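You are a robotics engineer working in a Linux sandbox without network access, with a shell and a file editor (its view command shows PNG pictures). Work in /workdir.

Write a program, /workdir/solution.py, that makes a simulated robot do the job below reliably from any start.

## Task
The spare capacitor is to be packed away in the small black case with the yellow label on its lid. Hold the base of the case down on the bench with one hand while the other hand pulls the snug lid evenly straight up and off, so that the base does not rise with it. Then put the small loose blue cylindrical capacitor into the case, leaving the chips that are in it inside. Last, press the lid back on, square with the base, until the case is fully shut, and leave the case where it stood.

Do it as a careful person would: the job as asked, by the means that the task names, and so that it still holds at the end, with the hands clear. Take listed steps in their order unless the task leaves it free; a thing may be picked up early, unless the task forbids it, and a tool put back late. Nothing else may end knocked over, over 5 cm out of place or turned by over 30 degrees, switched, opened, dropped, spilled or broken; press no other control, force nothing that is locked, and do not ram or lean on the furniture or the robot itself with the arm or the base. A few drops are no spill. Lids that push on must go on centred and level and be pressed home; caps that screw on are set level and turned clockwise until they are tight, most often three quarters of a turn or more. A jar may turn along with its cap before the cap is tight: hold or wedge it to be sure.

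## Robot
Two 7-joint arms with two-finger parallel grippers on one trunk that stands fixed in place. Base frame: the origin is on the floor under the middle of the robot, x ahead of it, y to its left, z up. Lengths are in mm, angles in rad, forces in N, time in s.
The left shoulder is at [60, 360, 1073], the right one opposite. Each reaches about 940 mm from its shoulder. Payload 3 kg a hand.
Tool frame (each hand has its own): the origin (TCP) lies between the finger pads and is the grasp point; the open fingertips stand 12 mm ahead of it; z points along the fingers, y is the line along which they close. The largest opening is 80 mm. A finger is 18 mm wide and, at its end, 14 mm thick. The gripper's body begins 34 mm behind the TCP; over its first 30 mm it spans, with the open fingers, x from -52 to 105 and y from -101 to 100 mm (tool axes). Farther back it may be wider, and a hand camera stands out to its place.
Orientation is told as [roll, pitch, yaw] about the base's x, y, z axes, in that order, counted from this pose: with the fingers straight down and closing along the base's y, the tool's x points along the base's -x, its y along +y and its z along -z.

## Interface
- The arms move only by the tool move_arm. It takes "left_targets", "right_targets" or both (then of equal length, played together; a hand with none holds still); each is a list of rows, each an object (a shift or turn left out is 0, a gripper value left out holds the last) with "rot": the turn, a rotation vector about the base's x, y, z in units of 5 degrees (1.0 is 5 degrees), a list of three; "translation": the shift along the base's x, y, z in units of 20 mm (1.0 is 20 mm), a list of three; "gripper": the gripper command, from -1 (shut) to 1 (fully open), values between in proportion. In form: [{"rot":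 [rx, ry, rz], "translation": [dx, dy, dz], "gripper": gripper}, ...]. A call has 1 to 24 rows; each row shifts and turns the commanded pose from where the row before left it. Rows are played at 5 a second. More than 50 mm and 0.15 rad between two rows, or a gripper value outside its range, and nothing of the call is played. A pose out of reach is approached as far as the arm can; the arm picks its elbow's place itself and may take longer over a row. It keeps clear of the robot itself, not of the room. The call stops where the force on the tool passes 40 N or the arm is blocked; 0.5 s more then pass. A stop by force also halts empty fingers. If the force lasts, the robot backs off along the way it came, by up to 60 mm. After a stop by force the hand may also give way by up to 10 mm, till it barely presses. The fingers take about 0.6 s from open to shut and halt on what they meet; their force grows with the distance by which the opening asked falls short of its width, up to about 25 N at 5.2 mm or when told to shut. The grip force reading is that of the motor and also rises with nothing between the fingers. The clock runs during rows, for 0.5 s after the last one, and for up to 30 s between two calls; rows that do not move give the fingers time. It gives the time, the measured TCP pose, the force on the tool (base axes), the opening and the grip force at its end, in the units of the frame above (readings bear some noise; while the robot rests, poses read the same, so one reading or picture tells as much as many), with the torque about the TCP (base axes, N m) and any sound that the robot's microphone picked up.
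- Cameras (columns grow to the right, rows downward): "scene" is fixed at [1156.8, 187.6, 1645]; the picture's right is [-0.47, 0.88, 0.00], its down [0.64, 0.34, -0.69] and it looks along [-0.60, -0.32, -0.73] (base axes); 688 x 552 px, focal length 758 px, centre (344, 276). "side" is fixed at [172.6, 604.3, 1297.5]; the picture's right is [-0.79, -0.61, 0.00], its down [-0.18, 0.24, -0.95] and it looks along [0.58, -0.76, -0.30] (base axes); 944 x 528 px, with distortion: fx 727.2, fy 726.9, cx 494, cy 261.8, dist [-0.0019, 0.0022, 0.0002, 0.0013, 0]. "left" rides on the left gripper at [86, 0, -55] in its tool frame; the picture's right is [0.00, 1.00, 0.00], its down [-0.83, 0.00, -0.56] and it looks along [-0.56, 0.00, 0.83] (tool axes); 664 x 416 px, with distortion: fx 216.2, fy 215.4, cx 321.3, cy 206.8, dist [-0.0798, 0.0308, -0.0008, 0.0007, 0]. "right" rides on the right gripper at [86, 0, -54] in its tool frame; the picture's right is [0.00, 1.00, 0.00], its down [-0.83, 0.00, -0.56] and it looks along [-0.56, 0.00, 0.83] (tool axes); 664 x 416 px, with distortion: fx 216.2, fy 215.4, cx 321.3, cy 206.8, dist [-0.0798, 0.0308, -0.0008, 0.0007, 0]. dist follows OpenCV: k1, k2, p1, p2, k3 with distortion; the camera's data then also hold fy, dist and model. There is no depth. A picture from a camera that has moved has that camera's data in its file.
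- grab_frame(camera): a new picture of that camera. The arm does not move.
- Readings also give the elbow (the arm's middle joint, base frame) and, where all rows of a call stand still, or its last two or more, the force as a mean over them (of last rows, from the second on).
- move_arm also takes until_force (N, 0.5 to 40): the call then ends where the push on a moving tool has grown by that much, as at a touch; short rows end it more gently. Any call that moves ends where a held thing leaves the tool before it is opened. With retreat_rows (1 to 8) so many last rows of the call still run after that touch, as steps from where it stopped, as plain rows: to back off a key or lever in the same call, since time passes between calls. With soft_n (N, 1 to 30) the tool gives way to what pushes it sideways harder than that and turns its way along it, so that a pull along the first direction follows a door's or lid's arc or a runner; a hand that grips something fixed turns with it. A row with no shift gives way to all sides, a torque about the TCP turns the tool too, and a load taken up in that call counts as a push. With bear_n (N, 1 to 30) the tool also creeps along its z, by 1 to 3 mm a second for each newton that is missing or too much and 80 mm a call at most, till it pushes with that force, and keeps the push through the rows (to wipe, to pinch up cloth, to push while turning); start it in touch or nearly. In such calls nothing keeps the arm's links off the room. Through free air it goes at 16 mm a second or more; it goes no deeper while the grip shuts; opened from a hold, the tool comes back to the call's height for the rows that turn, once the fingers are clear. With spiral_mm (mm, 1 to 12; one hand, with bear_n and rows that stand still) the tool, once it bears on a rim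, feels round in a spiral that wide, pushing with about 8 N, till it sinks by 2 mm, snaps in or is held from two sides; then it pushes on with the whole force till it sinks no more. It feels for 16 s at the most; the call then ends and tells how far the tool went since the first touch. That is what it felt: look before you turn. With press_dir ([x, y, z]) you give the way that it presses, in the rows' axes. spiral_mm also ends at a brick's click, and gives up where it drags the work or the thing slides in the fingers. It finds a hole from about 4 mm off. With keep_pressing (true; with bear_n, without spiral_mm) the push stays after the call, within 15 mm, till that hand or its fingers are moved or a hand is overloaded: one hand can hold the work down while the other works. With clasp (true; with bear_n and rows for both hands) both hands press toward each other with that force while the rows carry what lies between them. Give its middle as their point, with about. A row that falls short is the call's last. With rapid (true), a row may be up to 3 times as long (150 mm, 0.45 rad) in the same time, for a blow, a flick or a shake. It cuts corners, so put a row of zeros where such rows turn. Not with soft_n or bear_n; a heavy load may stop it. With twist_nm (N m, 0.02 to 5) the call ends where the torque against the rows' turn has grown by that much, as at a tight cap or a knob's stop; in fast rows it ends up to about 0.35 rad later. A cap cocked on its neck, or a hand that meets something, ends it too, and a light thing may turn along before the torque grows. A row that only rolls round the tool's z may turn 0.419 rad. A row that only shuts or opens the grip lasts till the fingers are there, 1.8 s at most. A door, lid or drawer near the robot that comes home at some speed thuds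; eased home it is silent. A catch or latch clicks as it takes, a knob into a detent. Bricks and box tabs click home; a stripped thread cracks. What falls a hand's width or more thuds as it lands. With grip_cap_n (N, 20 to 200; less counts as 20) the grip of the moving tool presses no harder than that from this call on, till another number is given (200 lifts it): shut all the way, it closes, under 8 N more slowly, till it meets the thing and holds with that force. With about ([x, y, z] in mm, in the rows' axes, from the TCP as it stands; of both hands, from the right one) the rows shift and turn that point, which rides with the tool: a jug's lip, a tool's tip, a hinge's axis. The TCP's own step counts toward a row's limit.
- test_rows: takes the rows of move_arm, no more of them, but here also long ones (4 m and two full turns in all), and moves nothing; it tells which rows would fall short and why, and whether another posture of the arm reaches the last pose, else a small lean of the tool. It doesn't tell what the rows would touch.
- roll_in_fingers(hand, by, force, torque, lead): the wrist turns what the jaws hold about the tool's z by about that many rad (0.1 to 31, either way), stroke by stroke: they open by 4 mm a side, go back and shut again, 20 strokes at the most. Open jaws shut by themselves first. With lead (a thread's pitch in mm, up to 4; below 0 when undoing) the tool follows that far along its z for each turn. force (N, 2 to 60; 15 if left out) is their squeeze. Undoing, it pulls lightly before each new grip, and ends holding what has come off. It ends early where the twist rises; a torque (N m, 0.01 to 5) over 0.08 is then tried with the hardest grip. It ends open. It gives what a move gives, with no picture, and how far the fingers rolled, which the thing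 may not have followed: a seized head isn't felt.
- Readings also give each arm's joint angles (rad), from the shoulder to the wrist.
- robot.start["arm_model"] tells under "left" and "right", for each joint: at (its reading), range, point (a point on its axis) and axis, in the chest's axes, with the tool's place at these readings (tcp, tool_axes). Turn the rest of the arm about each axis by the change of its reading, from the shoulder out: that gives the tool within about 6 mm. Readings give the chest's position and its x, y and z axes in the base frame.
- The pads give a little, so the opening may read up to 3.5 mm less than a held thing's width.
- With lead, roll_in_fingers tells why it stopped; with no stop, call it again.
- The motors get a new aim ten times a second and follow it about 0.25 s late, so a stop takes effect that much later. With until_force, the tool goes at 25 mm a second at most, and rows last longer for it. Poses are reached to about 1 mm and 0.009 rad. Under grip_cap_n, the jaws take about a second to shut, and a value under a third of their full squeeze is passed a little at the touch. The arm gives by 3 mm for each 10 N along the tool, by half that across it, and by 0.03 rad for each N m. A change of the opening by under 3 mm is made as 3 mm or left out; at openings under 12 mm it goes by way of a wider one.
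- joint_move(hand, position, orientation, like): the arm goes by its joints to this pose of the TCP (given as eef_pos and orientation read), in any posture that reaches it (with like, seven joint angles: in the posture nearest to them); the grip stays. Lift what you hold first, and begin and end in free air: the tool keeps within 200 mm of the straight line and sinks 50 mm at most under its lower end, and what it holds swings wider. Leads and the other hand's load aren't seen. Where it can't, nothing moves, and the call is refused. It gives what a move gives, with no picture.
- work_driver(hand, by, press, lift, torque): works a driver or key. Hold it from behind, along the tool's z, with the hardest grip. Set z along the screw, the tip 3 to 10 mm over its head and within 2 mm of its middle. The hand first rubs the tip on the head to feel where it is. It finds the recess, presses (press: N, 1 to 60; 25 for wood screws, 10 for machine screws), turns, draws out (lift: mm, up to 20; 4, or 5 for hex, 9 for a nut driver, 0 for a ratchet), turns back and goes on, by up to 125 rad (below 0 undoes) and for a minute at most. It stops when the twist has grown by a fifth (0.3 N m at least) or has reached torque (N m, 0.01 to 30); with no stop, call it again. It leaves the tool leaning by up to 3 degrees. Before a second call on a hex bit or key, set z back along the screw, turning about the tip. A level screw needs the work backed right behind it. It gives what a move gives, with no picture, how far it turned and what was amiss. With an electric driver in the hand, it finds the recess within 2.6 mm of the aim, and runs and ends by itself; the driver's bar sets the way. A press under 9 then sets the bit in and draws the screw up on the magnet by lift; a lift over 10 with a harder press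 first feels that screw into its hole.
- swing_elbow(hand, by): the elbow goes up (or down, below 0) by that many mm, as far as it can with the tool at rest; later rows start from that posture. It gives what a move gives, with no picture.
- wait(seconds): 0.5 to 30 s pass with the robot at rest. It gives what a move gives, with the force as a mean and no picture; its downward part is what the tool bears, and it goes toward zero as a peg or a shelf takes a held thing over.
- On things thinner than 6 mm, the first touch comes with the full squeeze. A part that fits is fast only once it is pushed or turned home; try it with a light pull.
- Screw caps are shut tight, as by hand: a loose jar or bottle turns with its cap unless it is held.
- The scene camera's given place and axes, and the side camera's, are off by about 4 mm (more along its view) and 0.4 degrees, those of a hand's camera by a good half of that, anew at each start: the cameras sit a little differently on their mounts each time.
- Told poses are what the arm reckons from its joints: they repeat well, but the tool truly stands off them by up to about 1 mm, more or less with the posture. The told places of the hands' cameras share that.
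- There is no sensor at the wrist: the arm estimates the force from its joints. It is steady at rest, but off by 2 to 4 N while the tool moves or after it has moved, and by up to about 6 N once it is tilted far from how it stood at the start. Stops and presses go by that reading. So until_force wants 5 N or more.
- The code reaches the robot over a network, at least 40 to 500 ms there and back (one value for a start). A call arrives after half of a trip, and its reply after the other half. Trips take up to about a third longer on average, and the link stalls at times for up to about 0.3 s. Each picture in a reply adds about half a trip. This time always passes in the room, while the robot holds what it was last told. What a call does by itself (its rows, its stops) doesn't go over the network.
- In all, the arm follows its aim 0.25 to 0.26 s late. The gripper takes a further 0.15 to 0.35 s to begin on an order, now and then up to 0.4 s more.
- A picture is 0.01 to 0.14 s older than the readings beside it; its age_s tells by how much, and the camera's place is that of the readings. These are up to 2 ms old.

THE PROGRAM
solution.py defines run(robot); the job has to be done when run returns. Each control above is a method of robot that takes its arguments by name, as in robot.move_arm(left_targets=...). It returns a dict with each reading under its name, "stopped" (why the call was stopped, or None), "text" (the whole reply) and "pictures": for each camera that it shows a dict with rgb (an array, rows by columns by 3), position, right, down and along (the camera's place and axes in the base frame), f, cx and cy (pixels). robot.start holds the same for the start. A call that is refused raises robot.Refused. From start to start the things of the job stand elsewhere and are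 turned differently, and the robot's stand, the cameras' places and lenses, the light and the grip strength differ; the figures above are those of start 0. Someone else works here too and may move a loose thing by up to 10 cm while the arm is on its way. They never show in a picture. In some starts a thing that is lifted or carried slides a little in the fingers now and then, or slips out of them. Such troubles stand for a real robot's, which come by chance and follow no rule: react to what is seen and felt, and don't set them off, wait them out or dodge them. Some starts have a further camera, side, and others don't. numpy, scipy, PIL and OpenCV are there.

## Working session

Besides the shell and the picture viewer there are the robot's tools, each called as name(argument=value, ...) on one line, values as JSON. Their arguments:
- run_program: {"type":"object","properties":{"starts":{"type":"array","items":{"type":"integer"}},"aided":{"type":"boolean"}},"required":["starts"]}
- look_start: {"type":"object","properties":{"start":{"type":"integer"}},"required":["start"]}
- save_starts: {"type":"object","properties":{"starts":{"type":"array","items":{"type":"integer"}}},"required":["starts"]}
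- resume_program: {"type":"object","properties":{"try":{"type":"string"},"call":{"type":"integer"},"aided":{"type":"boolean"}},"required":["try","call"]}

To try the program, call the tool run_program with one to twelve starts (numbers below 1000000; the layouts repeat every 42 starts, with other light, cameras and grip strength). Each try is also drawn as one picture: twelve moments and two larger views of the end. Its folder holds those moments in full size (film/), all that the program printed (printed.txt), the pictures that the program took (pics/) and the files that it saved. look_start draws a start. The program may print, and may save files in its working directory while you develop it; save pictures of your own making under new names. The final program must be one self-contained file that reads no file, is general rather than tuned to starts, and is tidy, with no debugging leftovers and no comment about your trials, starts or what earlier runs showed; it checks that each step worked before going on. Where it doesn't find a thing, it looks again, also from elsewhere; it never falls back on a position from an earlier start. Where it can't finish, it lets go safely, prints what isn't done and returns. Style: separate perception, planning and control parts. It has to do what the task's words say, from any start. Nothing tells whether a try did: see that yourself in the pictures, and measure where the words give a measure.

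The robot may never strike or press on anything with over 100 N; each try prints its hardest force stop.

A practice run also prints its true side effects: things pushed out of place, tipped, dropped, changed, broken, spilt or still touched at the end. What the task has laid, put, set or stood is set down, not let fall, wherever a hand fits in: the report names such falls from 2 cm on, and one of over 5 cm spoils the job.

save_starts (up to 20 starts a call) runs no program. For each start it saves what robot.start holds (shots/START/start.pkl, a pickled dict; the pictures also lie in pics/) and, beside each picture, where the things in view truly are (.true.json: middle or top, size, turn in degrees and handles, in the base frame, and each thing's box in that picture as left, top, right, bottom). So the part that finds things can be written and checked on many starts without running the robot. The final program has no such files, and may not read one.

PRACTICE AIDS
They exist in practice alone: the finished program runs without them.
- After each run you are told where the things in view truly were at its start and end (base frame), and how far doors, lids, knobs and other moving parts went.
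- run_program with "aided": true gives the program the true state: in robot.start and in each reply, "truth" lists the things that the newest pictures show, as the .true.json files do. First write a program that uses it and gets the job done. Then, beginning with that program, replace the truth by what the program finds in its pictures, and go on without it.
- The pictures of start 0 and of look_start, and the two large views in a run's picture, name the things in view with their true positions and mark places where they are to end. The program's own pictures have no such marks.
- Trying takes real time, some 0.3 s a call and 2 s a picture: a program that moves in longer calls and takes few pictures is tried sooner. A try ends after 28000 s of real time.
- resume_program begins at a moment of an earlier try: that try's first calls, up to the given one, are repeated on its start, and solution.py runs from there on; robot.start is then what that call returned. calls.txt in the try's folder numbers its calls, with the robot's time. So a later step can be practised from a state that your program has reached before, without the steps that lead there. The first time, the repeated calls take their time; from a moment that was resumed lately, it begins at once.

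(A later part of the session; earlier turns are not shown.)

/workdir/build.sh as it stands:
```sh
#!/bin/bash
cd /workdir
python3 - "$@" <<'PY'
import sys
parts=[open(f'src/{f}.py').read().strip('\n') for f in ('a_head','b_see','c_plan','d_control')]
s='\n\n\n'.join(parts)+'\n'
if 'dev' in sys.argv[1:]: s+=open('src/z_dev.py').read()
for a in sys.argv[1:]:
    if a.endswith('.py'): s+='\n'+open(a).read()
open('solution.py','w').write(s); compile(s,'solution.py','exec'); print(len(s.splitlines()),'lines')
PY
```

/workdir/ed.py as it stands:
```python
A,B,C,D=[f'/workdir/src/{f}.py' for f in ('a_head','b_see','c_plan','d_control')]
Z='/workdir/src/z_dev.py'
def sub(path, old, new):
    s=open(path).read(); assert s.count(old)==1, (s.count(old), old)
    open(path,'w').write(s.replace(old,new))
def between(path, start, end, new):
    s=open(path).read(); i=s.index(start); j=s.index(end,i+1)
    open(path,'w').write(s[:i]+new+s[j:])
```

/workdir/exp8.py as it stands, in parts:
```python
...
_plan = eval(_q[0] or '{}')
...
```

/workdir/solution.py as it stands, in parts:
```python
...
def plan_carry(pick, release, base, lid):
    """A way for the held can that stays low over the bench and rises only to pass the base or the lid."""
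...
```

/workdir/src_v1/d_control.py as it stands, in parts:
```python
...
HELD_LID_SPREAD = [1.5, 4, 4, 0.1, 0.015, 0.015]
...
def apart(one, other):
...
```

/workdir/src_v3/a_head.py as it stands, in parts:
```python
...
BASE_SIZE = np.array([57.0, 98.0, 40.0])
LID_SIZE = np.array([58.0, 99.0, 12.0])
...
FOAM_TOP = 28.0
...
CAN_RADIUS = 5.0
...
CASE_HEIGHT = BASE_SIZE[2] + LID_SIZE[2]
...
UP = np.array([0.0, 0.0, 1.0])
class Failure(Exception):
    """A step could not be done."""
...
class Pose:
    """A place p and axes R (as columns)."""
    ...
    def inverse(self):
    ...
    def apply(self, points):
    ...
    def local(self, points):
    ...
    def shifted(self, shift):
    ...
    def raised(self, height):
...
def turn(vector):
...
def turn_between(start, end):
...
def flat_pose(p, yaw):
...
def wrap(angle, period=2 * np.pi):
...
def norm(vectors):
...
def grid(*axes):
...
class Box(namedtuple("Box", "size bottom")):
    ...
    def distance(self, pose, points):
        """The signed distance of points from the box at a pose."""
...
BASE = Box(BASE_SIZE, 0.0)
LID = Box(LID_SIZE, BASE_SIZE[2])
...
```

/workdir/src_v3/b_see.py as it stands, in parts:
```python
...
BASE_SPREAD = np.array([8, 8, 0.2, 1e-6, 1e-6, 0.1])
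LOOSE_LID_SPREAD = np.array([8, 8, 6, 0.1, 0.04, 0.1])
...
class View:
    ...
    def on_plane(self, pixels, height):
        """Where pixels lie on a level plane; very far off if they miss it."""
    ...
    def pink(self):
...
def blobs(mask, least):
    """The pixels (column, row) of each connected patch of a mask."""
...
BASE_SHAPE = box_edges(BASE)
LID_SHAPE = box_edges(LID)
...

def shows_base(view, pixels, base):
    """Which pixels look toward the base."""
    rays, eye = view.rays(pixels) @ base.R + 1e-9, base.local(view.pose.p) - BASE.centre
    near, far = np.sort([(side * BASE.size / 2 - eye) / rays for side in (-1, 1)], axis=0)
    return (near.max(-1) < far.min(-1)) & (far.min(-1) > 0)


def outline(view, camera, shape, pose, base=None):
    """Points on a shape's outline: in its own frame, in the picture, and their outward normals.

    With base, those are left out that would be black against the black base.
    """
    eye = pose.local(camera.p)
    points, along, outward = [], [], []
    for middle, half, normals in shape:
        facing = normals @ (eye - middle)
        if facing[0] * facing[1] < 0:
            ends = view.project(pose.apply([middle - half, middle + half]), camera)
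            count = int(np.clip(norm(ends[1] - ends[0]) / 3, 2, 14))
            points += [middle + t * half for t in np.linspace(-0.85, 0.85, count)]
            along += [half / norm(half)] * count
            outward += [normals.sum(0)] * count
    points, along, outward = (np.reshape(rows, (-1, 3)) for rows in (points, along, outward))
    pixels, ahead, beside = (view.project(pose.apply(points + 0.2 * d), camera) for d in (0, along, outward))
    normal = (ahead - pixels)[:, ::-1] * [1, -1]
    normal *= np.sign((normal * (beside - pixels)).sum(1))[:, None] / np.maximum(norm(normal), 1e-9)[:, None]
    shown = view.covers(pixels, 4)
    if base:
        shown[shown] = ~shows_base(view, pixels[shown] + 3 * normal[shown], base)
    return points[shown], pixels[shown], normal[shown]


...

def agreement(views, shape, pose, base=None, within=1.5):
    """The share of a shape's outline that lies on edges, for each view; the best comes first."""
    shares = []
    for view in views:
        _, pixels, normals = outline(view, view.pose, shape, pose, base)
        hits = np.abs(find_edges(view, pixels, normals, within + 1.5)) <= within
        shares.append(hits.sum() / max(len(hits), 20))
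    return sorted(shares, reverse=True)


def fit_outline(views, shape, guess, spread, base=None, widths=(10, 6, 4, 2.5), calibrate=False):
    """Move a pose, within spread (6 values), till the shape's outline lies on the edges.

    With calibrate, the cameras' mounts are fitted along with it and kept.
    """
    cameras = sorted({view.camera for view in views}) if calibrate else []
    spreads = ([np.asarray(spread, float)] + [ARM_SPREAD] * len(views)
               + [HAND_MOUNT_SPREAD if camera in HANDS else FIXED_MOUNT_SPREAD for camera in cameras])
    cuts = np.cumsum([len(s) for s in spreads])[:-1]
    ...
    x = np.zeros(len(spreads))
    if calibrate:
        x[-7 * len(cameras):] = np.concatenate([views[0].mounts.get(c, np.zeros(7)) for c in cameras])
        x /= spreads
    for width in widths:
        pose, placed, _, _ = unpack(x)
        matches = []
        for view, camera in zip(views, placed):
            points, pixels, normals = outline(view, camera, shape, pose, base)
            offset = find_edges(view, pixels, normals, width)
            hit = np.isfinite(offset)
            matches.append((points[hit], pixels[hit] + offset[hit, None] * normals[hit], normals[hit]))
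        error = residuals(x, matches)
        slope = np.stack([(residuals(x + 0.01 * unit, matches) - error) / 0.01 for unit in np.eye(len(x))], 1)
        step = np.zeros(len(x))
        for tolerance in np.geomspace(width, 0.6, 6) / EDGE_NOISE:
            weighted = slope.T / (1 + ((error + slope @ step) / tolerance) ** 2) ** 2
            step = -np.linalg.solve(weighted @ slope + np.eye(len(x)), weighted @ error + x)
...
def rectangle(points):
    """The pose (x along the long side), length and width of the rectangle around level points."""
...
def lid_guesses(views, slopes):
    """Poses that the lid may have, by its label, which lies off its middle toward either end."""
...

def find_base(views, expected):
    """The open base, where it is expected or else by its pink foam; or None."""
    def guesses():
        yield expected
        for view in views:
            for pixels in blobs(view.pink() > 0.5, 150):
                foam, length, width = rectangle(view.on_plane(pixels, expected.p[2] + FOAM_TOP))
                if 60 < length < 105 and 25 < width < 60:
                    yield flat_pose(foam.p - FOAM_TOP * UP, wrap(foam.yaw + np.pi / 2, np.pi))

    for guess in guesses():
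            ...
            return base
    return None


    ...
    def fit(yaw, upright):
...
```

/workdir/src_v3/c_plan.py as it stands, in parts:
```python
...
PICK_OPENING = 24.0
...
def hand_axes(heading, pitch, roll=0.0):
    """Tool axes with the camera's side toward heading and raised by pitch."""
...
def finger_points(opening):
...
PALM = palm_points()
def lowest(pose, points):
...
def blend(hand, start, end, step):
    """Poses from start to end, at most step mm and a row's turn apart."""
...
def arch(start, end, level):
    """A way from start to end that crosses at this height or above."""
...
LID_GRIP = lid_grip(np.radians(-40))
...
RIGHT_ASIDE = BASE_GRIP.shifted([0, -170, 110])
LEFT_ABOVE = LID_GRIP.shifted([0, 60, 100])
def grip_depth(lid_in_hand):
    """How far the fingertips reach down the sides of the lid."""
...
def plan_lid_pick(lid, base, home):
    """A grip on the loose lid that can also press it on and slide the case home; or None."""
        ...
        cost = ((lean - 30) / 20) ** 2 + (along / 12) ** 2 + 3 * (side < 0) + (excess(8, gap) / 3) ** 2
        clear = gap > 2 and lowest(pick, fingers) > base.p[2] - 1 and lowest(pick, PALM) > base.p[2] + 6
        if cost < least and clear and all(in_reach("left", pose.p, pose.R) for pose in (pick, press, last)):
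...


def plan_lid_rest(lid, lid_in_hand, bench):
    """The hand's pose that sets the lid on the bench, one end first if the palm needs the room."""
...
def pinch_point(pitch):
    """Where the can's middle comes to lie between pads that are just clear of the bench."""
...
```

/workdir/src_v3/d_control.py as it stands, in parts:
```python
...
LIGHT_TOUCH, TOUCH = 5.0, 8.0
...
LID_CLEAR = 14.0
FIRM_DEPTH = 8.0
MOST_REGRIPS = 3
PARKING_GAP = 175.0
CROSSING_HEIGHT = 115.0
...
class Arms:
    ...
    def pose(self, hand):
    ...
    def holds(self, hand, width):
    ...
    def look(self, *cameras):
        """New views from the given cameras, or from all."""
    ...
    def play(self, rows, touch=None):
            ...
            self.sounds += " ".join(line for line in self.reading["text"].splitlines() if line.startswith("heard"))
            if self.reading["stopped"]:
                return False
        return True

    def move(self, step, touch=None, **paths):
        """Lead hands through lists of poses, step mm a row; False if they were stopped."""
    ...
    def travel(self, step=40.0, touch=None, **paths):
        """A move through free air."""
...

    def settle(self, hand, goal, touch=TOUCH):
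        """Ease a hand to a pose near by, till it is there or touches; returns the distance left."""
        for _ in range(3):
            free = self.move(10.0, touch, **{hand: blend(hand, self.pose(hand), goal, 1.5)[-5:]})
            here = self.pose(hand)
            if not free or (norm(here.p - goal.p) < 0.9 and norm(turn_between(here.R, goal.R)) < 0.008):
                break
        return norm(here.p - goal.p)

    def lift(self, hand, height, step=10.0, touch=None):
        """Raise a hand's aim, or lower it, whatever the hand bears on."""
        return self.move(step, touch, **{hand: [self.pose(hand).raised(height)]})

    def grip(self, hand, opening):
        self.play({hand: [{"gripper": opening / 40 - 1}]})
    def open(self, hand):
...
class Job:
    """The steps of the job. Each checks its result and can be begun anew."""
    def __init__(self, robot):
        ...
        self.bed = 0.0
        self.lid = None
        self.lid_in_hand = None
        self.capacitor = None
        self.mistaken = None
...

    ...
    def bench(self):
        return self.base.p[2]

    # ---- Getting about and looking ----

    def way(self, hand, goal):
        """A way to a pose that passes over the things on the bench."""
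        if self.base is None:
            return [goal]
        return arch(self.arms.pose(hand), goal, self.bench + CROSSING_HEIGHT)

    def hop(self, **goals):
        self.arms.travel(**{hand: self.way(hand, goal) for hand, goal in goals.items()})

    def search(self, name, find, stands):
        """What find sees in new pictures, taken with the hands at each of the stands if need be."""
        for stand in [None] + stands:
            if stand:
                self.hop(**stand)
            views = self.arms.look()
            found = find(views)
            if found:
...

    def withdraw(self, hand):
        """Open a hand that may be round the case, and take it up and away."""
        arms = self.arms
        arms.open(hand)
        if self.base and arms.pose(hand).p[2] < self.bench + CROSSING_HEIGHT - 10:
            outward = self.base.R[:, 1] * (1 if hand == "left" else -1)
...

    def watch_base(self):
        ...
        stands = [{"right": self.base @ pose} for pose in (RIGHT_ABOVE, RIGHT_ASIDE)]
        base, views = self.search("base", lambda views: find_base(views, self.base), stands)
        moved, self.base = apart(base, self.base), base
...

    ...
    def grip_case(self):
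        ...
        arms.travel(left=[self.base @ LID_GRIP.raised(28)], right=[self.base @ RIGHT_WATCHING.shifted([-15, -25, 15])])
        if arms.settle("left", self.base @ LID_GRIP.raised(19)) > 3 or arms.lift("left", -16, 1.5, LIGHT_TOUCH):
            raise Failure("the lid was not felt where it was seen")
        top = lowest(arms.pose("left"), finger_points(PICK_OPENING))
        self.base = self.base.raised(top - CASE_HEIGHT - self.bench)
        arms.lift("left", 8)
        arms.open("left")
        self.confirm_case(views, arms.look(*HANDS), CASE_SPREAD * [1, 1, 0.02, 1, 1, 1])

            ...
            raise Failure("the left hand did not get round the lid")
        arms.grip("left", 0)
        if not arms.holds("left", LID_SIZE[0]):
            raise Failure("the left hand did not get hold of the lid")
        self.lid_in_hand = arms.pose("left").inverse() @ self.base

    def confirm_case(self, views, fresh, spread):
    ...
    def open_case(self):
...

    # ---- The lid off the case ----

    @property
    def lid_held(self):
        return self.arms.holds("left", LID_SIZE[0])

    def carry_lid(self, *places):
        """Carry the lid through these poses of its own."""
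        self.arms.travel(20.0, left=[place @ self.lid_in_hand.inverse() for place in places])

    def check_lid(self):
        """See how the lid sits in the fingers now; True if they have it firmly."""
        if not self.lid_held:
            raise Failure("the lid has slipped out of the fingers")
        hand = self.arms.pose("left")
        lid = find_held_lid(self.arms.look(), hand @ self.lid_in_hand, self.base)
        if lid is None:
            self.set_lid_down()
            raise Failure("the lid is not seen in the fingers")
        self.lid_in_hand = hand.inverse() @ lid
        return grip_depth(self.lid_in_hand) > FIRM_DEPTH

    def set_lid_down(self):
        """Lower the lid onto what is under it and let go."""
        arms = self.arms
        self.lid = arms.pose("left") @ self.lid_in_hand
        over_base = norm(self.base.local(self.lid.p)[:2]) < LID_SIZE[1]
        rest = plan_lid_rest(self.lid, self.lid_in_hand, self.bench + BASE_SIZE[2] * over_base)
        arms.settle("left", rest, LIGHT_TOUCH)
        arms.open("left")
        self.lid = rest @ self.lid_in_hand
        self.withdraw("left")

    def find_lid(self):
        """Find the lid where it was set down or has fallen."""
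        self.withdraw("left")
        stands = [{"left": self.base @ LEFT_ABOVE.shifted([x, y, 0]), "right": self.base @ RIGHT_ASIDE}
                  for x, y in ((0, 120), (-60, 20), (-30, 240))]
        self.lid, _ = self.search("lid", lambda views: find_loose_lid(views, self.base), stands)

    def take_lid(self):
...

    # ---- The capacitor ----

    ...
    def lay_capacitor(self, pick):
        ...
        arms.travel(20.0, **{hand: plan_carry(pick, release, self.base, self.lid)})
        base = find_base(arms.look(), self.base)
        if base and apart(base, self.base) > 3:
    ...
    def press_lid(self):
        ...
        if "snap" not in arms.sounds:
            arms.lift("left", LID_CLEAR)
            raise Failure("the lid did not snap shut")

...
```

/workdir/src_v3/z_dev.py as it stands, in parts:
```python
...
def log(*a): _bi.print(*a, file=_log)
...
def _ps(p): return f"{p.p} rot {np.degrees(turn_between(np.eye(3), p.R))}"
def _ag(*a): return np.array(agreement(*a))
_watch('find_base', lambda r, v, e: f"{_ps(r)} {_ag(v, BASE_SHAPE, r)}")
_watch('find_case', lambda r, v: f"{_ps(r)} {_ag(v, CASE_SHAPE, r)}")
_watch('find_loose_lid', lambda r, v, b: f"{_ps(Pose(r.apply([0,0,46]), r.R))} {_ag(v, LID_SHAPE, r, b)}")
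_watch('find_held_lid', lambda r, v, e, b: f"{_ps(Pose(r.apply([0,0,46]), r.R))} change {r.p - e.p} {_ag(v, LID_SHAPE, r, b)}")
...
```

```bash
cd /workdir && python3 - <<'E'
from ed import *
# --- occluder in outlines
between(B,'def shows_base(','def outline(','''def hidden(view, pixels, box, pose):
    """Which pixels look toward a box."""
    rays, eye = view.rays(pixels) @ pose.R + 1e-9, pose.local(view.pose.p) - box.centre
    near, far = np.sort([(side * box.size / 2 - eye) / rays for side in (-1, 1)], axis=0)
    return (near.max(-1) < far.min(-1)) & (far.min(-1) > 0)


''')
sub(B,'def outline(view, camera, shape, pose, base=None):','def outline(view, camera, shape, pose, other=None):')
sub(B,'With base, those are left out that would be black against the black base.','With other (a box and its pose), those are left out that would be black against its black.')
sub(B,'''    if base:
        shown[shown] = ~shows_base(view, pixels[shown] + 3 * normal[shown], base)''','''    if other:
        shown[shown] = ~hidden(view, pixels[shown] + 3 * normal[shown], *other)''')
sub(B,'def agreement(views, shape, pose, base=None, within=1.5):','def agreement(views, shape, pose, other=None, within=1.5):')
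sub(B,'outline(view, view.pose, shape, pose, base)','outline(view, view.pose, shape, pose, other)')
sub(B,'def fit_outline(views, shape, guess, spread, base=None,','def fit_outline(views, shape, guess, spread, other=None,')
sub(B,'outline(view, camera, shape, pose, base)\n','outline(view, camera, shape, pose, other)\n')
between(B,'def find_base(','# ---- The capacitor ----','''def find_base(views, expected, lid=None):
    """The base, where it is expected, near there or else by its pink foam; or None."""
    def guesses():
        yield expected
        yield max((expected.shifted(shift) for shift in grid(*[np.arange(-24, 25, 8)] * 2, [0])),
                  key=lambda base: sum(agreement(views, BASE_SHAPE, base, other, within=5)))
        for view in views:
            for pixels in blobs(view.pink() > 0.5, 150):
                foam, length, width = rectangle(view.on_plane(pixels, expected.p[2] + FOAM_TOP))
                if 60 < length < 105 and 25 < width < 60:
                    yield flat_pose(foam.p - FOAM_TOP * UP, wrap(foam.yaw + np.pi / 2, np.pi))

    other = lid and (LID, lid)
    for guess in guesses():
        base = fit_outline(views, BASE_SHAPE, guess, BASE_SPREAD, other)
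        best, second = agreement(views, BASE_SHAPE, base, other)[:2]
        if best > 0.65 and second > 0.4:
            return base
    return None


def fit_loose_lid(views, guess, base):
    """The lid's pose near a guess, and how well the views agree with it."""
    lid = fit_outline(views, LID_SHAPE, guess, LOOSE_LID_SPREAD, (BASE, base))
    return lid, agreement(views, LID_SHAPE, lid, (BASE, base))


def find_loose_lid(views, base):
    """The lid where it lies with its label up, on the bench, on the base or leaning on it; or None."""
    def rests(lid):
        low = lid.apply(LID.corners)[:, 2].min() - base.p[2]
        return -8 < low < BASE_SIZE[2] + 10

    guesses = sorted(filter(rests, lid_guesses(views, np.radians(np.arange(-48, 49, 12)))),
                     key=lambda lid: -sum(agreement(views, LID_SHAPE, lid, (BASE, base), within=4)))
    fits = [fit_loose_lid(views, guess, base) for guess in guesses[:5]]
    lid, shares = max((fit for fit in fits if rests(fit[0])), key=lambda fit: sum(fit[1]), default=(None, [0, 0]))
    return lid if shares[1] > 0.4 else None


def find_held_lid(views, expected, base):
    """The lid in the fingers, where it may have slid down; or None."""
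    other = (BASE, base)
    guess = max((expected.raised(height) for height in np.arange(-12, 4, 1.0)),
                key=lambda lid: sum(agreement(views, LID_SHAPE, lid, other, within=2.5)))
    lid = fit_outline(views, LID_SHAPE, guess, HELD_LID_SPREAD, other)
    return lid if agreement(views, LID_SHAPE, lid, other)[0] > 0.4 else None


''')
sub(Z,"""lambda r, v, e: f"{_ps(r)} {_ag(v, BASE_SHAPE, r)}")""","""lambda r, v, e, l=None: f"{_ps(r)} {_ag(v, BASE_SHAPE, r, l and (LID, l))}")""")
s=open(Z).read().replace("_ag(v, LID_SHAPE, r, b)","_ag(v, LID_SHAPE, r, (BASE, b))"); open(Z,'w').write(s)

# --- planning
sub(C,"clear = gap > 2 and","clear = gap > 0.5 and")

# --- control
sub(D,"PARKING_GAP = 175.0","PARKING_GAP = 166.0")
sub(D,'''            if self.reading["stopped"]:
                return False
        return True
''','''            if self.reading["stopped"] or "out of reach" in self.reading["text"]:
                break
        return not self.reading["stopped"]
''')
between(D,'    def settle(','    def lift(','''    def settle(self, hand, goal, touch=TOUCH):
        """Ease a hand to a pose near by, till it is there or blocked; returns the distance left."""
        here = self.pose(hand)
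        for _ in range(4):
            free = self.move(10.0, touch, **{hand: blend(hand, here, goal, 1.5)[-5:]})
            before, here = here, self.pose(hand)
            left = norm(here.p - goal.p)
            there = left < 0.9 and norm(turn_between(here.R, goal.R)) < 0.008
            blocked = not free and (left < 2.5 or norm(here.p - before.p) < 2)
            if there or blocked:
                break
        return left

''')
between(D,'    def way(','    def search(','''    def hop(self, **goals):
        """Take hands to these poses over the things on the bench; a little lower if the arms ask for it."""
        arms = self.arms
        for height in (CROSSING_HEIGHT, CROSSING_HEIGHT - 25):
            level = self.bench + height if self.base else 0.0
            arms.travel(**{hand: arch(arms.pose(hand), goal, level) for hand, goal in goals.items()})
            if all(apart(arms.pose(hand), goal) < 15 for hand, goal in goals.items()):
                break

''')
sub(D,'''self.search("base", lambda views: find_base(views, self.base), stands)''','''self.search("base", lambda views: find_base(views, self.base, self.lid), stands)''')
sub(D,'''        self.lid = None
        self.lid_in_hand = None
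''','''        self.loose_lid = None
        self.lid_in_hand = None
''')
sub(D,'''        return self.base.p[2]

''','''        return self.base.p[2]

    @property
    def lid_held(self):
        return self.arms.holds("left", LID_SIZE[0])

    @property
    def lid(self):
        """The lid's pose, in the fingers or where it lies; None if that is not known."""
        return self.arms.pose("left") @ self.lid_in_hand if self.lid_held else self.loose_lid

''')
between(D,'''    # ---- The lid off the case ----''','''    # ---- The capacitor ----''','''    # ---- The lid off the case ----

    def carry_lid(self, *places):
        """Carry the lid through these poses of its own."""
        self.arms.travel(20.0, left=[place @ self.lid_in_hand.inverse() for place in places])

    def check_lid(self):
        """See how the lid sits in the fingers now; True if they have it firmly."""
        if not self.lid_held:
            raise Failure("the lid has slipped out of the fingers")
        lid = find_held_lid(self.arms.look(), self.lid, self.base)
        if lid is None:
            self.set_lid_down()
            raise Failure("the lid is not seen in the fingers")
        self.lid_in_hand = self.arms.pose("left").inverse() @ lid
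        return grip_depth(self.lid_in_hand) > FIRM_DEPTH

    def set_lid_down(self):
        """Lower the lid onto what is under it and let go."""
        arms = self.arms
        over_base = norm(self.base.local(self.lid.p)[:2]) < LID_SIZE[1]
        rest = plan_lid_rest(self.lid, self.lid_in_hand, self.bench + BASE_SIZE[2] * over_base)
        arms.settle("left", rest, LIGHT_TOUCH)
        self.loose_lid = rest @ self.lid_in_hand
        self.withdraw("left")

    def find_lid(self):
        """Find the lid where it was set down or has fallen, and the base, which it may have shifted."""
        self.withdraw("left")
        stands = [{"left": self.base @ LEFT_ABOVE.shifted([x, y, 0]), "right": self.base @ RIGHT_ASIDE}
                  for x, y in ((0, 120), (-60, 20), (-30, 240))]
        self.loose_lid, views = self.search("lid", lambda views: find_loose_lid(views, self.base), stands)
        self.base = find_base(views, self.base, self.lid) or self.base

    def take_lid(self):
        """Pick up the loose lid, and raise it level with room to pass over the base."""
        arms = self.arms
        self.find_lid()
        if apart(self.lid, self.base) < SEATED:
            self.open_case()
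            raise Failure("the lid had to be pulled off anew")
        grip = plan_lid_pick(self.lid, self.base, self.home)
        if grip is None:
            raise Failure("the left hand cannot get at the lid")
        self.hop(right=self.base @ RIGHT_ASIDE)
        self.hop(left=(self.lid @ grip).raised(60))
        for height in (24, 0):
            lid, shares = fit_loose_lid(arms.look(), self.lid, self.base)
            if apart(lid, self.lid) > 15 or shares[0] < 0.5:
                raise Failure("the lid is no longer where it was")
            self.loose_lid = lid
            if arms.settle("left", (lid @ grip).raised(height), TOUCH if height else LIGHT_TOUCH) > 3:
                raise Failure("the left hand did not get round the lid")
        self.grip_lid(lid)
        lifted = lid.raised(self.bench + BASE_SIZE[2] + LID_CLEAR - lowest(lid, LID.corners))
        self.carry_lid(lifted, flat_pose([*lifted.p[:2], self.bench + LID_CLEAR], self.base.yaw))

    def clear_lid(self, *places):
        """Get the lid, and the left hand with it, clear of the base and of these places."""
        beyond = PARKING_GAP + self.base.local([self.base.p, *places])[:, 1].max()
        if self.lid is None:
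            self.find_lid()
        if not self.lid_held and BASE.distance(self.base, self.lid.apply(LID.corners)).min() < 50:
            self.take_lid()
        if self.lid_held:
            _, along, height = self.base.local(self.lid.p)
            parking = beyond - self.lid_in_hand.local(PALM)[:, 1].min()
            if along < parking - 15:
                past = Pose([0, max(along, LID_SIZE[1] + 15), height])
                self.carry_lid(self.base @ past, self.base @ Pose([0, parking, -20]))
                if not self.check_lid():
                    self.set_lid_down()
        aside = self.base @ LEFT_ABOVE.shifted([0, beyond, 0])
        if not self.lid_held and apart(self.arms.pose("left"), aside) > 15:
            self.hop(left=aside)

''')
sub(D,'''        arms.grip("left", 0)
        if not arms.holds("left", LID_SIZE[0]):
            raise Failure("the left hand did not get hold of the lid")
        self.lid_in_hand = arms.pose("left").inverse() @ self.base
''','''        self.grip_lid(self.base)

    def grip_lid(self, lid):
        """Close the left hand on the lid, which has this pose."""
        self.arms.grip("left", 0)
        if not self.lid_held:
            raise Failure("the left hand did not get hold of the lid")
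        self.lid_in_hand = self.arms.pose("left").inverse() @ lid
        self.loose_lid = None
''')
sub(D,'''        if arms.settle("left", self.base @ LID_GRIP.raised(19)) > 3 or arms.lift("left", -16, 1.5, LIGHT_TOUCH):
            raise Failure("the lid was not felt where it was seen")
        top = lowest(arms.pose("left"), finger_points(PICK_OPENING))
        self.base = self.base.raised(top - CASE_HEIGHT - self.bench)
''','''        arms.settle("left", self.base @ LID_GRIP.raised(19))
        untouched = arms.lift("left", -16, 1.5, LIGHT_TOUCH)
        higher = lowest(arms.pose("left"), finger_points(PICK_OPENING)) - CASE_HEIGHT - self.bench
        if untouched or higher > 6:
            raise Failure("the lid was not felt where it was seen")
        self.base = self.base.raised(higher)
''')
sub(D,"FIRM_DEPTH = 8.0\n","FIRM_DEPTH = 8.0\nSEATED = 7.0\n")
sub(D,'''        arms = self.arms
        place = self.base.local((arms.pose("left") @ self.lid_in_hand).p)
        if place[1] > LID_SIZE[1] + 15:''','''        if self.base.local(self.lid.p)[1] > LID_SIZE[1] + 15:''')
sub(D,'''            arms.lift("left", LID_CLEAR)
            raise Failure("the lid did not snap shut")''','''            arms.open("left")
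            raise Failure("the lid did not snap shut")''')
sub(D,"base = find_base(arms.look(), self.base)","base = find_base(arms.look(), self.base, self.lid)")
E
grep -n "self\.lid\b" src/d_control.py | sed -n 1,60p | cut -c1-150
```

```text
192:        base, views = self.search("base", lambda views: find_base(views, self.base, self.lid), stands)
314:        lid = find_held_lid(self.arms.look(), self.lid, self.base)
324:        over_base = norm(self.base.local(self.lid.p)[:2]) < LID_SIZE[1]
325:        rest = plan_lid_rest(self.lid, self.lid_in_hand, self.bench + BASE_SIZE[2] * over_base)
336:        self.base = find_base(views, self.base, self.lid) or self.base
342:        if apart(self.lid, self.base) < SEATED:
345:        grip = plan_lid_pick(self.lid, self.base, self.home)
349:        self.hop(left=(self.lid @ grip).raised(60))
351:            lid, shares = fit_loose_lid(arms.look(), self.lid, self.base)
352:            if apart(lid, self.lid) > 15 or shares[0] < 0.5:
364:        if self.lid is None:
366:        if not self.lid_held and BASE.distance(self.base, self.lid.apply(LID.corners)).min() < 50:
369:            _, along, height = self.base.local(self.lid.p)
404:        return [pick for pick in plan_picks(hand, self.capacitor, self.base, self.bed, self.lid)
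410:        free = self.lid is None or BASE.distance(spot, self.lid.apply(LID.corners)).min() > 30
482:        arms.travel(20.0, **{hand: plan_carry(pick, release, self.base, self.lid)})
483:        base = find_base(arms.look(), self.base, self.lid)
519:        if self.base.local(self.lid.p)[1] > LID_SIZE[1] + 15:
```

```bash
cd /workdir && python3 - <<'E'
from ed import *
sub(B,'''    for guess in guesses():
        base = fit_outline(views, BASE_SHAPE, guess, BASE_SPREAD, other)
        best, second = agreement(views, BASE_SHAPE, base, other)[:2]
        if best > 0.65 and second > 0.4:
            return base
    return None
''','''    best, most = None, 0.0
    for guess in guesses():
        base = fit_outline(views, BASE_SHAPE, guess, BASE_SPREAD, other)
        shares = agreement(views, BASE_SHAPE, base, other)
        if shares[0] > 0.65 and sum(shares) > most:
            best, most = base, sum(shares)
        if shares[0] > 0.9 and shares[1] > 0.5:
            break
    return best
''')
sub(D,"self.base, self.bed, self.lid)","self.base, self.bed, self.loose_lid)")
sub(D,"free = self.lid is None or BASE.distance(spot, self.lid.apply(LID.corners)).min() > 30","free = self.loose_lid is None or BASE.distance(spot, self.loose_lid.apply(LID.corners)).min() > 30")
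sub(D,"plan_carry(pick, release, self.base, self.lid)","plan_carry(pick, release, self.base, self.loose_lid)")
sub(D,'''for place in places])

''','''for place in places])
        if not self.lid_held:
            raise Failure("the lid has slipped out of the fingers")

''')
sub(D,'''firmly."""
        if not self.lid_held:
            raise Failure("the lid has slipped out of the fingers")
''','''firmly."""
''')
E
sed -n '/def bring_lid/,/def let_go/p' src/d_control.py; ./build.sh dev exp8.py; python3 -m pyflakes solution.py 2>/dev/null | head
```

```text
    def bring_lid(self):
        """Bring the lid over the base; but set it down for a new grip if it has slid far in the fingers."""
        if not self.lid_held:
            self.take_lid()
        if self.base.local(self.lid.p)[1] > LID_SIZE[1] + 15:
            self.carry_lid(self.base @ Pose([0, LID_SIZE[1] + 15, LID_CLEAR]))
            if not self.check_lid() and self.regrips < MOST_REGRIPS:
                self.regrips += 1
                self.set_lid_down()
                raise Failure("the lid has slid in the fingers")
            self.carry_lid(self.base @ Pose([0, LID_SIZE[1] + 15, LID_CLEAR]))
        room = self.lid_in_hand.local(PALM)[:, 1].min() - RIGHT_WATCHING.apply(PALM)[:, 1].max()
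        if room > 15:
            self.watch_base()
        else:
            self.hop(right=self.base @ RIGHT_ASIDE)
        self.carry_lid(self.base.raised(LID_CLEAR))
        self.check_lid()

    def press_lid(self):
        """Set the lid square on the base and press till it snaps."""
        arms = self.arms
        offset = PRESS_OFFSETS[self.presses % len(PRESS_OFFSETS)]
        self.presses += 1
        shut = self.base @ Pose(offset) @ self.lid_in_hand.inverse()
        arms.sounds = ""
        arms.settle("left", shut.raised(4))
        idle, sunk = arms.support("left"), 0.0
        while "snap" not in arms.sounds and arms.support("left") - idle < HARDEST_PRESS and sunk < 27:
            arms.lift("left", -3.0, step=1.5)
            sunk += 3.0
        arms.lift("left", excess(sunk, 4))
        if "snap" not in arms.sounds:
            arms.open("left")
            raise Failure("the lid did not snap shut")

    def shut_case(self):
        self.bring_lid()
        self.press_lid()

    def leave_case(self):
        """Slide the case back to where it stood, take the hands away and look it over."""
        if not self.lid_held:
            self.grip_case()
        self.arms.travel(right=[self.base @ RIGHT_ABOVE])
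        self.slide_case("left", self.home)
        self.withdraw("left")
        views = self.arms.look()
        case = fit_outline(views, CASE_SHAPE, self.base, BASE_SPREAD)
        if apart(case, self.home) > 8 or agreement(views, CASE_SHAPE, case)[0] < 0.6:
            raise Failure("the shut case is not seen where it stood")

    def let_go(self, hand):
1613 lines
```

```bash
cd /workdir && cat >> exp8.py <<'E'
if _plan.get('offset'):
    PRESS_OFFSETS = (_plan['offset'],) + PRESS_OFFSETS
if _plan.get('lefty'):
    _picks = Job.picks
    Job.picks = lambda s, hand: [] if hand == 'right' else _picks(s, hand)
    Job.make_room = lambda s: None
_lay = Job.lay_capacitor
def lay_capacitor(s, pick):
    if 'place' in _plan:
        x, y, yaw = _plan.pop('place'); arms = s.arms; s.capacitor = None
        tool = pick.pose; centre = tool.apply(pinch_point(pick.pitch))
        goal = s.base.apply([x, y, CAN_RADIUS + 0.5]); R = turn(np.radians(yaw) * UP) @ tool.R
        end = Pose(goal - R @ pinch_point(pick.pitch), R)
        arms.travel(20.0, right=[tool.raised(55), end.raised(55), end.raised(5)]); arms.settle('right', end, 5.0); arms.grip('right', 17); arms.lift('right', 60)
        raise Failure('emulated placing')
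    return _lay(s, pick)
Job.lay_capacitor = lay_capacitor
if _plan.get('upright'):
    _take = Job.take_capacitor
    def take_capacitor(s):
        if not _plan.pop('upright', 0): return _take(s)
        _p = Job.picks
        Job.picks = lambda s, hand: [p for p in _p(s, hand) if p.pitch > 0.75]
        try: pick = _take(s)
        finally: Job.picks = _p
        arms, can = s.arms, s.capacitor; s.capacitor = None
        tool = arms.pose('right'); centre = tool.apply(pinch_point(pick.pitch))
        log('## upright emulation: leads', can.leads * np.sign(flat_pose(can.centre, can.yaw).R[:, 0] @ tool.R[:, 0]), tool.R[:, 0])
        heading = np.arctan2(tool.R[1, 0], tool.R[0, 0])
        R = hand_axes(heading, pick.pitch - np.pi / 2)
        end = Pose(centre + 3.5 * UP - R @ pinch_point(pick.pitch), R)
        log('## lowest', lowest(end, PALM), lowest(end, finger_points(10)))
        arms.travel(20.0, right=[tool.raised(45), end.raised(45), end.raised(6)]); arms.settle('right', end, 5.0); arms.grip('right', 20); arms.lift('right', 60, 3.0)
        raise Failure('emulated standing')
    Job.take_capacitor = take_capacitor
E
./build.sh dev exp8.py; cat tab.py | head -20; python3 tab.py 2>/dev/null | head -45
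```

```text
1648 lines
import pickle, json, glob, os, numpy as np
for s in sorted(int(x) for x in os.listdir('shots')):
    d=pickle.load(open(f'shots/{s}/start.pkl','rb'))
    t=json.load(open(f'shots/{s}/pics/000_scene.true.json'))['things']
    T={x['name']:x for x in t}
    def f(n):
        x=T.get(n)
        return None if x is None else (x['centre'],x['size'],x['yaw'],x['tilt'],'box' in x)
    print(s,list(d['pictures']), 'chest',d['chest position'],d['chest axes'][0],'L',d['left_eef_pos'],d['left_orientation'],'R',d['right_eef_pos'],d['right_orientation'])
    print('    ',f('black chip case'),f('chip case lid'),'\n    ',f('spare capacitor'), d['pictures']['scene']['position'], [n for n in T if n not in ('black chip case','chip case lid','spare capacitor')])
0 ['scene', 'right', 'left', 'side'] chest [-0.1, -0.0, 1073.1] [1.0, -0.0002, 0.0] L [622.3, 294.7, 1127.3] [0.0, 0.002, 0.0] R [484.0, -228.8, 1162.8] [0.0, 0.0, 0.0]
     ([729.0, 49.0, 870.0], [57.0, 98.0, 40.0], 0.0, 0, True) ([729.0, 49.0, 896.0], [58.0, 99.0, 12.0], 0.0, 0, True) 
     ([868.0, -161.0, 855.0], [30.0, 10.0, 10.0], 110.0, 0, True) [1156.8  187.6 1645. ] ['pliers', 'preheater power key', 'preheater dial']
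1 ['scene', 'right', 'left', 'side'] chest [0.0, 0.1, 1072.9] [1.0, -0.0002, 0.0] L [501.2, 214.3, 1178.5] [0.0, 0.0, 0.0] R [508.5, -172.2, 1201.4] [0.0, 0.0, 0.0]
     ([779.0, 99.0, 870.0], [57.0, 98.0, 40.0], 0.0, 0, True) ([779.0, 99.0, 896.0], [58.0, 99.0, 12.0], 0.0, 0, True) 
     ([722.0, -186.0, 855.0], [30.0, 10.0, 10.0], 61.0, 0, True) [ 798.4 -561.2 1482.8] []
2 ['scene', 'right', 'left', 'side'] chest [-0.0, 0.1, 1072.9] [1.0, -0.0002, 0.0] L [601.4, 338.3, 1208.5] [0.0, 0.0, 0.0] R [606.3, -185.9, 1125.6] [0.0, -0.002, 0.0]
     ([729.0, 99.0, 870.0], [57.0, 98.0, 40.0], 0.0, 0, True) ([729.0, 99.0, 896.0], [58.0, 99.0, 12.0], 0.0, 0, True) 
     ([717.0, -4.0, 855.0], [30.0, 10.0, 10.0], -170.0, 0, True) [1156.6  129.8 1558.8] ['new relay', 'old relay', 'control board']
3 ['scene', 'right', 'left', 'side'] chest [0.0, 0.2, 1073.0] [1.0, 0.0, 0.0] L [528.4, 241.0, 1199.2] [0.0, 0.002, -0.002] R [651.6, -213.0, 1205.1] [0.0, 0.0, 0.0]
     ([828.0, 99.0, 870.0], [57.0, 98.0, 40.0], 0.0, 0, True) ([829.0, 99.0, 896.0], [58.0, 99.0, 12.0], 0.0, 0, True) 
     ([845.0, -21.0, 855.0], [30.0, 10.0, 10.0], 67.0, 0, True) [1343.   162.4 1427.4] []
4 ['scene', 'right', 'left', 'side'] chest [0.1, 0.1, 1073.2] [1.0, 0.0, 0.0] L [604.7, 252.7, 1172.9] [0.0, 0.0, -0.002] R [597.7, -332.2, 1187.2] [0.0, 0.0, 0.0]
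     ([828.0, 99.0, 870.0], [57.0, 98.0, 40.0], 0.0, 0, True) ([829.0, 99.0, 896.0], [58.0, 99.0, 12.0], 0.0, 0, True) 
     ([806.0, -220.0, 855.0], [30.0, 10.0, 10.0], 13.0, 0, True) [ 876.4 -714.1 1418.6] []
5 ['scene', 'right', 'left', 'side'] chest [-0.1, 0.1, 1072.9] [1.0, -0.0002, 0.0] L [520.4, 237.2, 1150.9] [0.0, 0.0, 0.0] R [539.5, -229.4, 1176.0] [0.0, 0.0, 0.0]
     ([829.0, 149.0, 870.0], [57.0, 98.0, 40.0], 0.0, 0, True) ([829.0, 149.0, 896.0], [58.0, 99.0, 12.0], 0.0, 0, True) 
     ([845.0, -192.0, 855.0], [30.0, 10.0, 10.0], 103.0, 0, True) [1152.3 -411.4 1492.1] []
6 ['scene', 'right', 'left', 'side'] chest [-0.0, -0.1, 1072.9] [1.0, -0.0002, 0.0] L [478.9, 242.4, 1188.3] [0.0, 0.0, 0.0] R [493.7, -150.5, 1182.0] [0.0, 0.002, -0.002]
     ([729.0, 49.0, 870.0], [57.0, 98.0, 40.0], 0.0, 0, True) ([729.0, 49.0, 896.0], [58.0, 99.0, 12.0], 0.0, 0, True) 
     ([788.0, 15.0, 855.0], [30.0, 10.0, 10.0], 54.0, 0, True) [1170.  -235.8 1445.3] []
7 ['scene', 'right', 'left', 'side'] chest [-0.0, 0.1, 1072.9] [1.0, -0.0002, 0.0] L [479.6, 249.9, 1210.1] [0.0, 0.0, -0.004] R [484.7, -239.3, 1197.6] [0.0, 0.0, 0.0]
     ([779.0, 99.0, 870.0], [57.0, 98.0, 40.0], 0.0, 0, True) None 
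     ([842.0, -187.0, 855.0], [30.0, 10.0, 10.0], 14.0, 0, True) [ 760.7  679.6 1462.8] []
8 ['scene', 'right', 'left', 'side'] chest [-0.0, 0.2, 1072.9] [1.0, -0.0002, 0.0] L [490.0, 240.0, 1191.3] [0.002, 0.0, -0.002] R [584.5, -302.4, 1170.0] [-0.002, 0.0, 0.0]
     ([829.0, 99.0, 870.0], [57.0, 98.0, 40.0], 0.0, 0, True) None 
     ([786.0, -96.0, 855.0], [30.0, 10.0, 10.0], -100.0, 0, True) [1182.4  445.1 1450.5] []
9 ['scene', 'right', 'left', 'side'] chest [0.0, 0.1, 1072.9] [1.0, 0.0, 0.0] L [544.9, 162.6, 1101.5] [0.0, 0.0, 0.0] R [496.0, -273.6, 1208.5] [-0.004, 0.0, 0.002]
     ([778.0, 49.0, 870.0], [57.0, 98.0, 40.0], 0.0, 0, True) ([779.0, 49.0, 896.0], [58.0, 99.0, 12.0], 0.0, 0, True) 
     ([764.0, -240.0, 855.0], [30.0, 10.0, 10.0], -32.0, 0, True) [ 800.7 -697.5 1428.8] []
10 ['scene', 'right', 'left', 'side'] chest [0.0, 0.1, 1073.0] [1.0, -0.0002, 0.0] L [512.4, 184.2, 1161.0] [0.0, 0.002, -0.002] R [631.2, -283.9, 1188.1] [0.0, -0.002, -0.002]
     ([829.0, 99.0, 870.0], [57.0, 98.0, 40.0], 0.0, 0, True) ([829.0, 99.0, 896.0], [58.0, 99.0, 12.0], 0.0, 0, True) 
     ([864.0, -125.0, 855.0], [30.0, 10.0, 10.0], -128.0, 0, True) [ 867.6  386.2 1649.5] []
11 ['scene', 'right', 'left', 'side'] chest [0.0, -0.0, 1073.0] [1.0, -0.0002, 0.0] L [592.9, 316.2, 1146.3] [0.0, -0.002, 0.002] R [544.4, -168.1, 1196.2] [0.0, 0.0, 0.0]
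     ([729.0, 149.0, 870.0], [57.0, 98.0, 40.0], 0.0, 0, True) ([729.0, 149.0, 896.0], [58.0, 99.0, 12.0], 0.0, 0, True) 
     ([681.0, -23.0, 855.0], [30.0, 10.0, 10.0], 150.0, 0, True) [1132.3 -150.4 1493.4] ['pliers']
12 ['scene', 'right', 'left', 'side'] chest [-0.1, -0.0, 1073.0] [1.0, -0.0002, 0.0] L [486.2, 277.9, 1147.4] [0.0, 0.0, 0.0] R [659.2, -233.3, 1101.9] [0.002, 0.0, 0.0]
     ([779.0, 99.0, 870.0], [57.0, 98.0, 40.0], 0.0, 0, True) ([779.0, 99.0, 896.0], [58.0, 99.0, 12.0], 0.0, 0, True) 
     ([759.0, -53.0, 855.0], [30.0, 10.0, 10.0], 57.0, 0, True) [1197.9 -268.7 1489.8] ['new relay', 'old relay', 'control board']
13 ['scene', 'right', 'left', 'side'] chest [0.1, -0.1, 1072.9] [1.0, -0.0002, 0.0] L [546.0, 238.1, 1169.9] [0.0, 0.0, -0.001] R [532.4, -263.1, 1164.7] [0.0, 0.0, 0.0]
     ([779.0, 99.0, 870.0], [57.0, 98.0, 40.0], 0.0, 0, True) ([779.0, 99.0, 896.0], [58.0, 99.0, 12.0], 0.0, 0, True) 
     ([677.0, -294.0, 855.0], [30.0, 10.0, 10.0], 89.0, 0, True) [ 912.9  409.8 1608.4] []
14 ['scene', 'right', 'left', 'side'] chest [-0.2, 0.1, 1073.1] [1.0, -0.0002, 0.0] L [588.4, 329.6, 1127.4] [0.0, -0.002, -0.002] R [493.0, -192.8, 1117.8] [0.0, 0.002, -0.002]
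     ([729.0, 99.0, 870.0], [57.0, 98.0, 40.0], 0.0, 0, True) ([729.0, 99.0, 896.0], [58.0, 99.0, 12.0], 0.0, 0, True) 
     ([788.0, 5.0, 855.0], [30.0, 10.0, 10.0], 74.0, 0, True) [ 984.2 -432.8 1466.5] ['pliers', 'preheater dial']
```

```bash
cd /workdir && cat > queue.txt <<'E'
{'lid_back': 3.5}
{'lid_out': 3.5, 'noside': 1}
{'can': 30}
{'offset': [0,7,0]}
{'offset': [4,0,0], 'noside': 1}
{'lefty': 1}
{'place': (0,-62,0)}
{'upright': 1}
E
```

```text
(no output)
```

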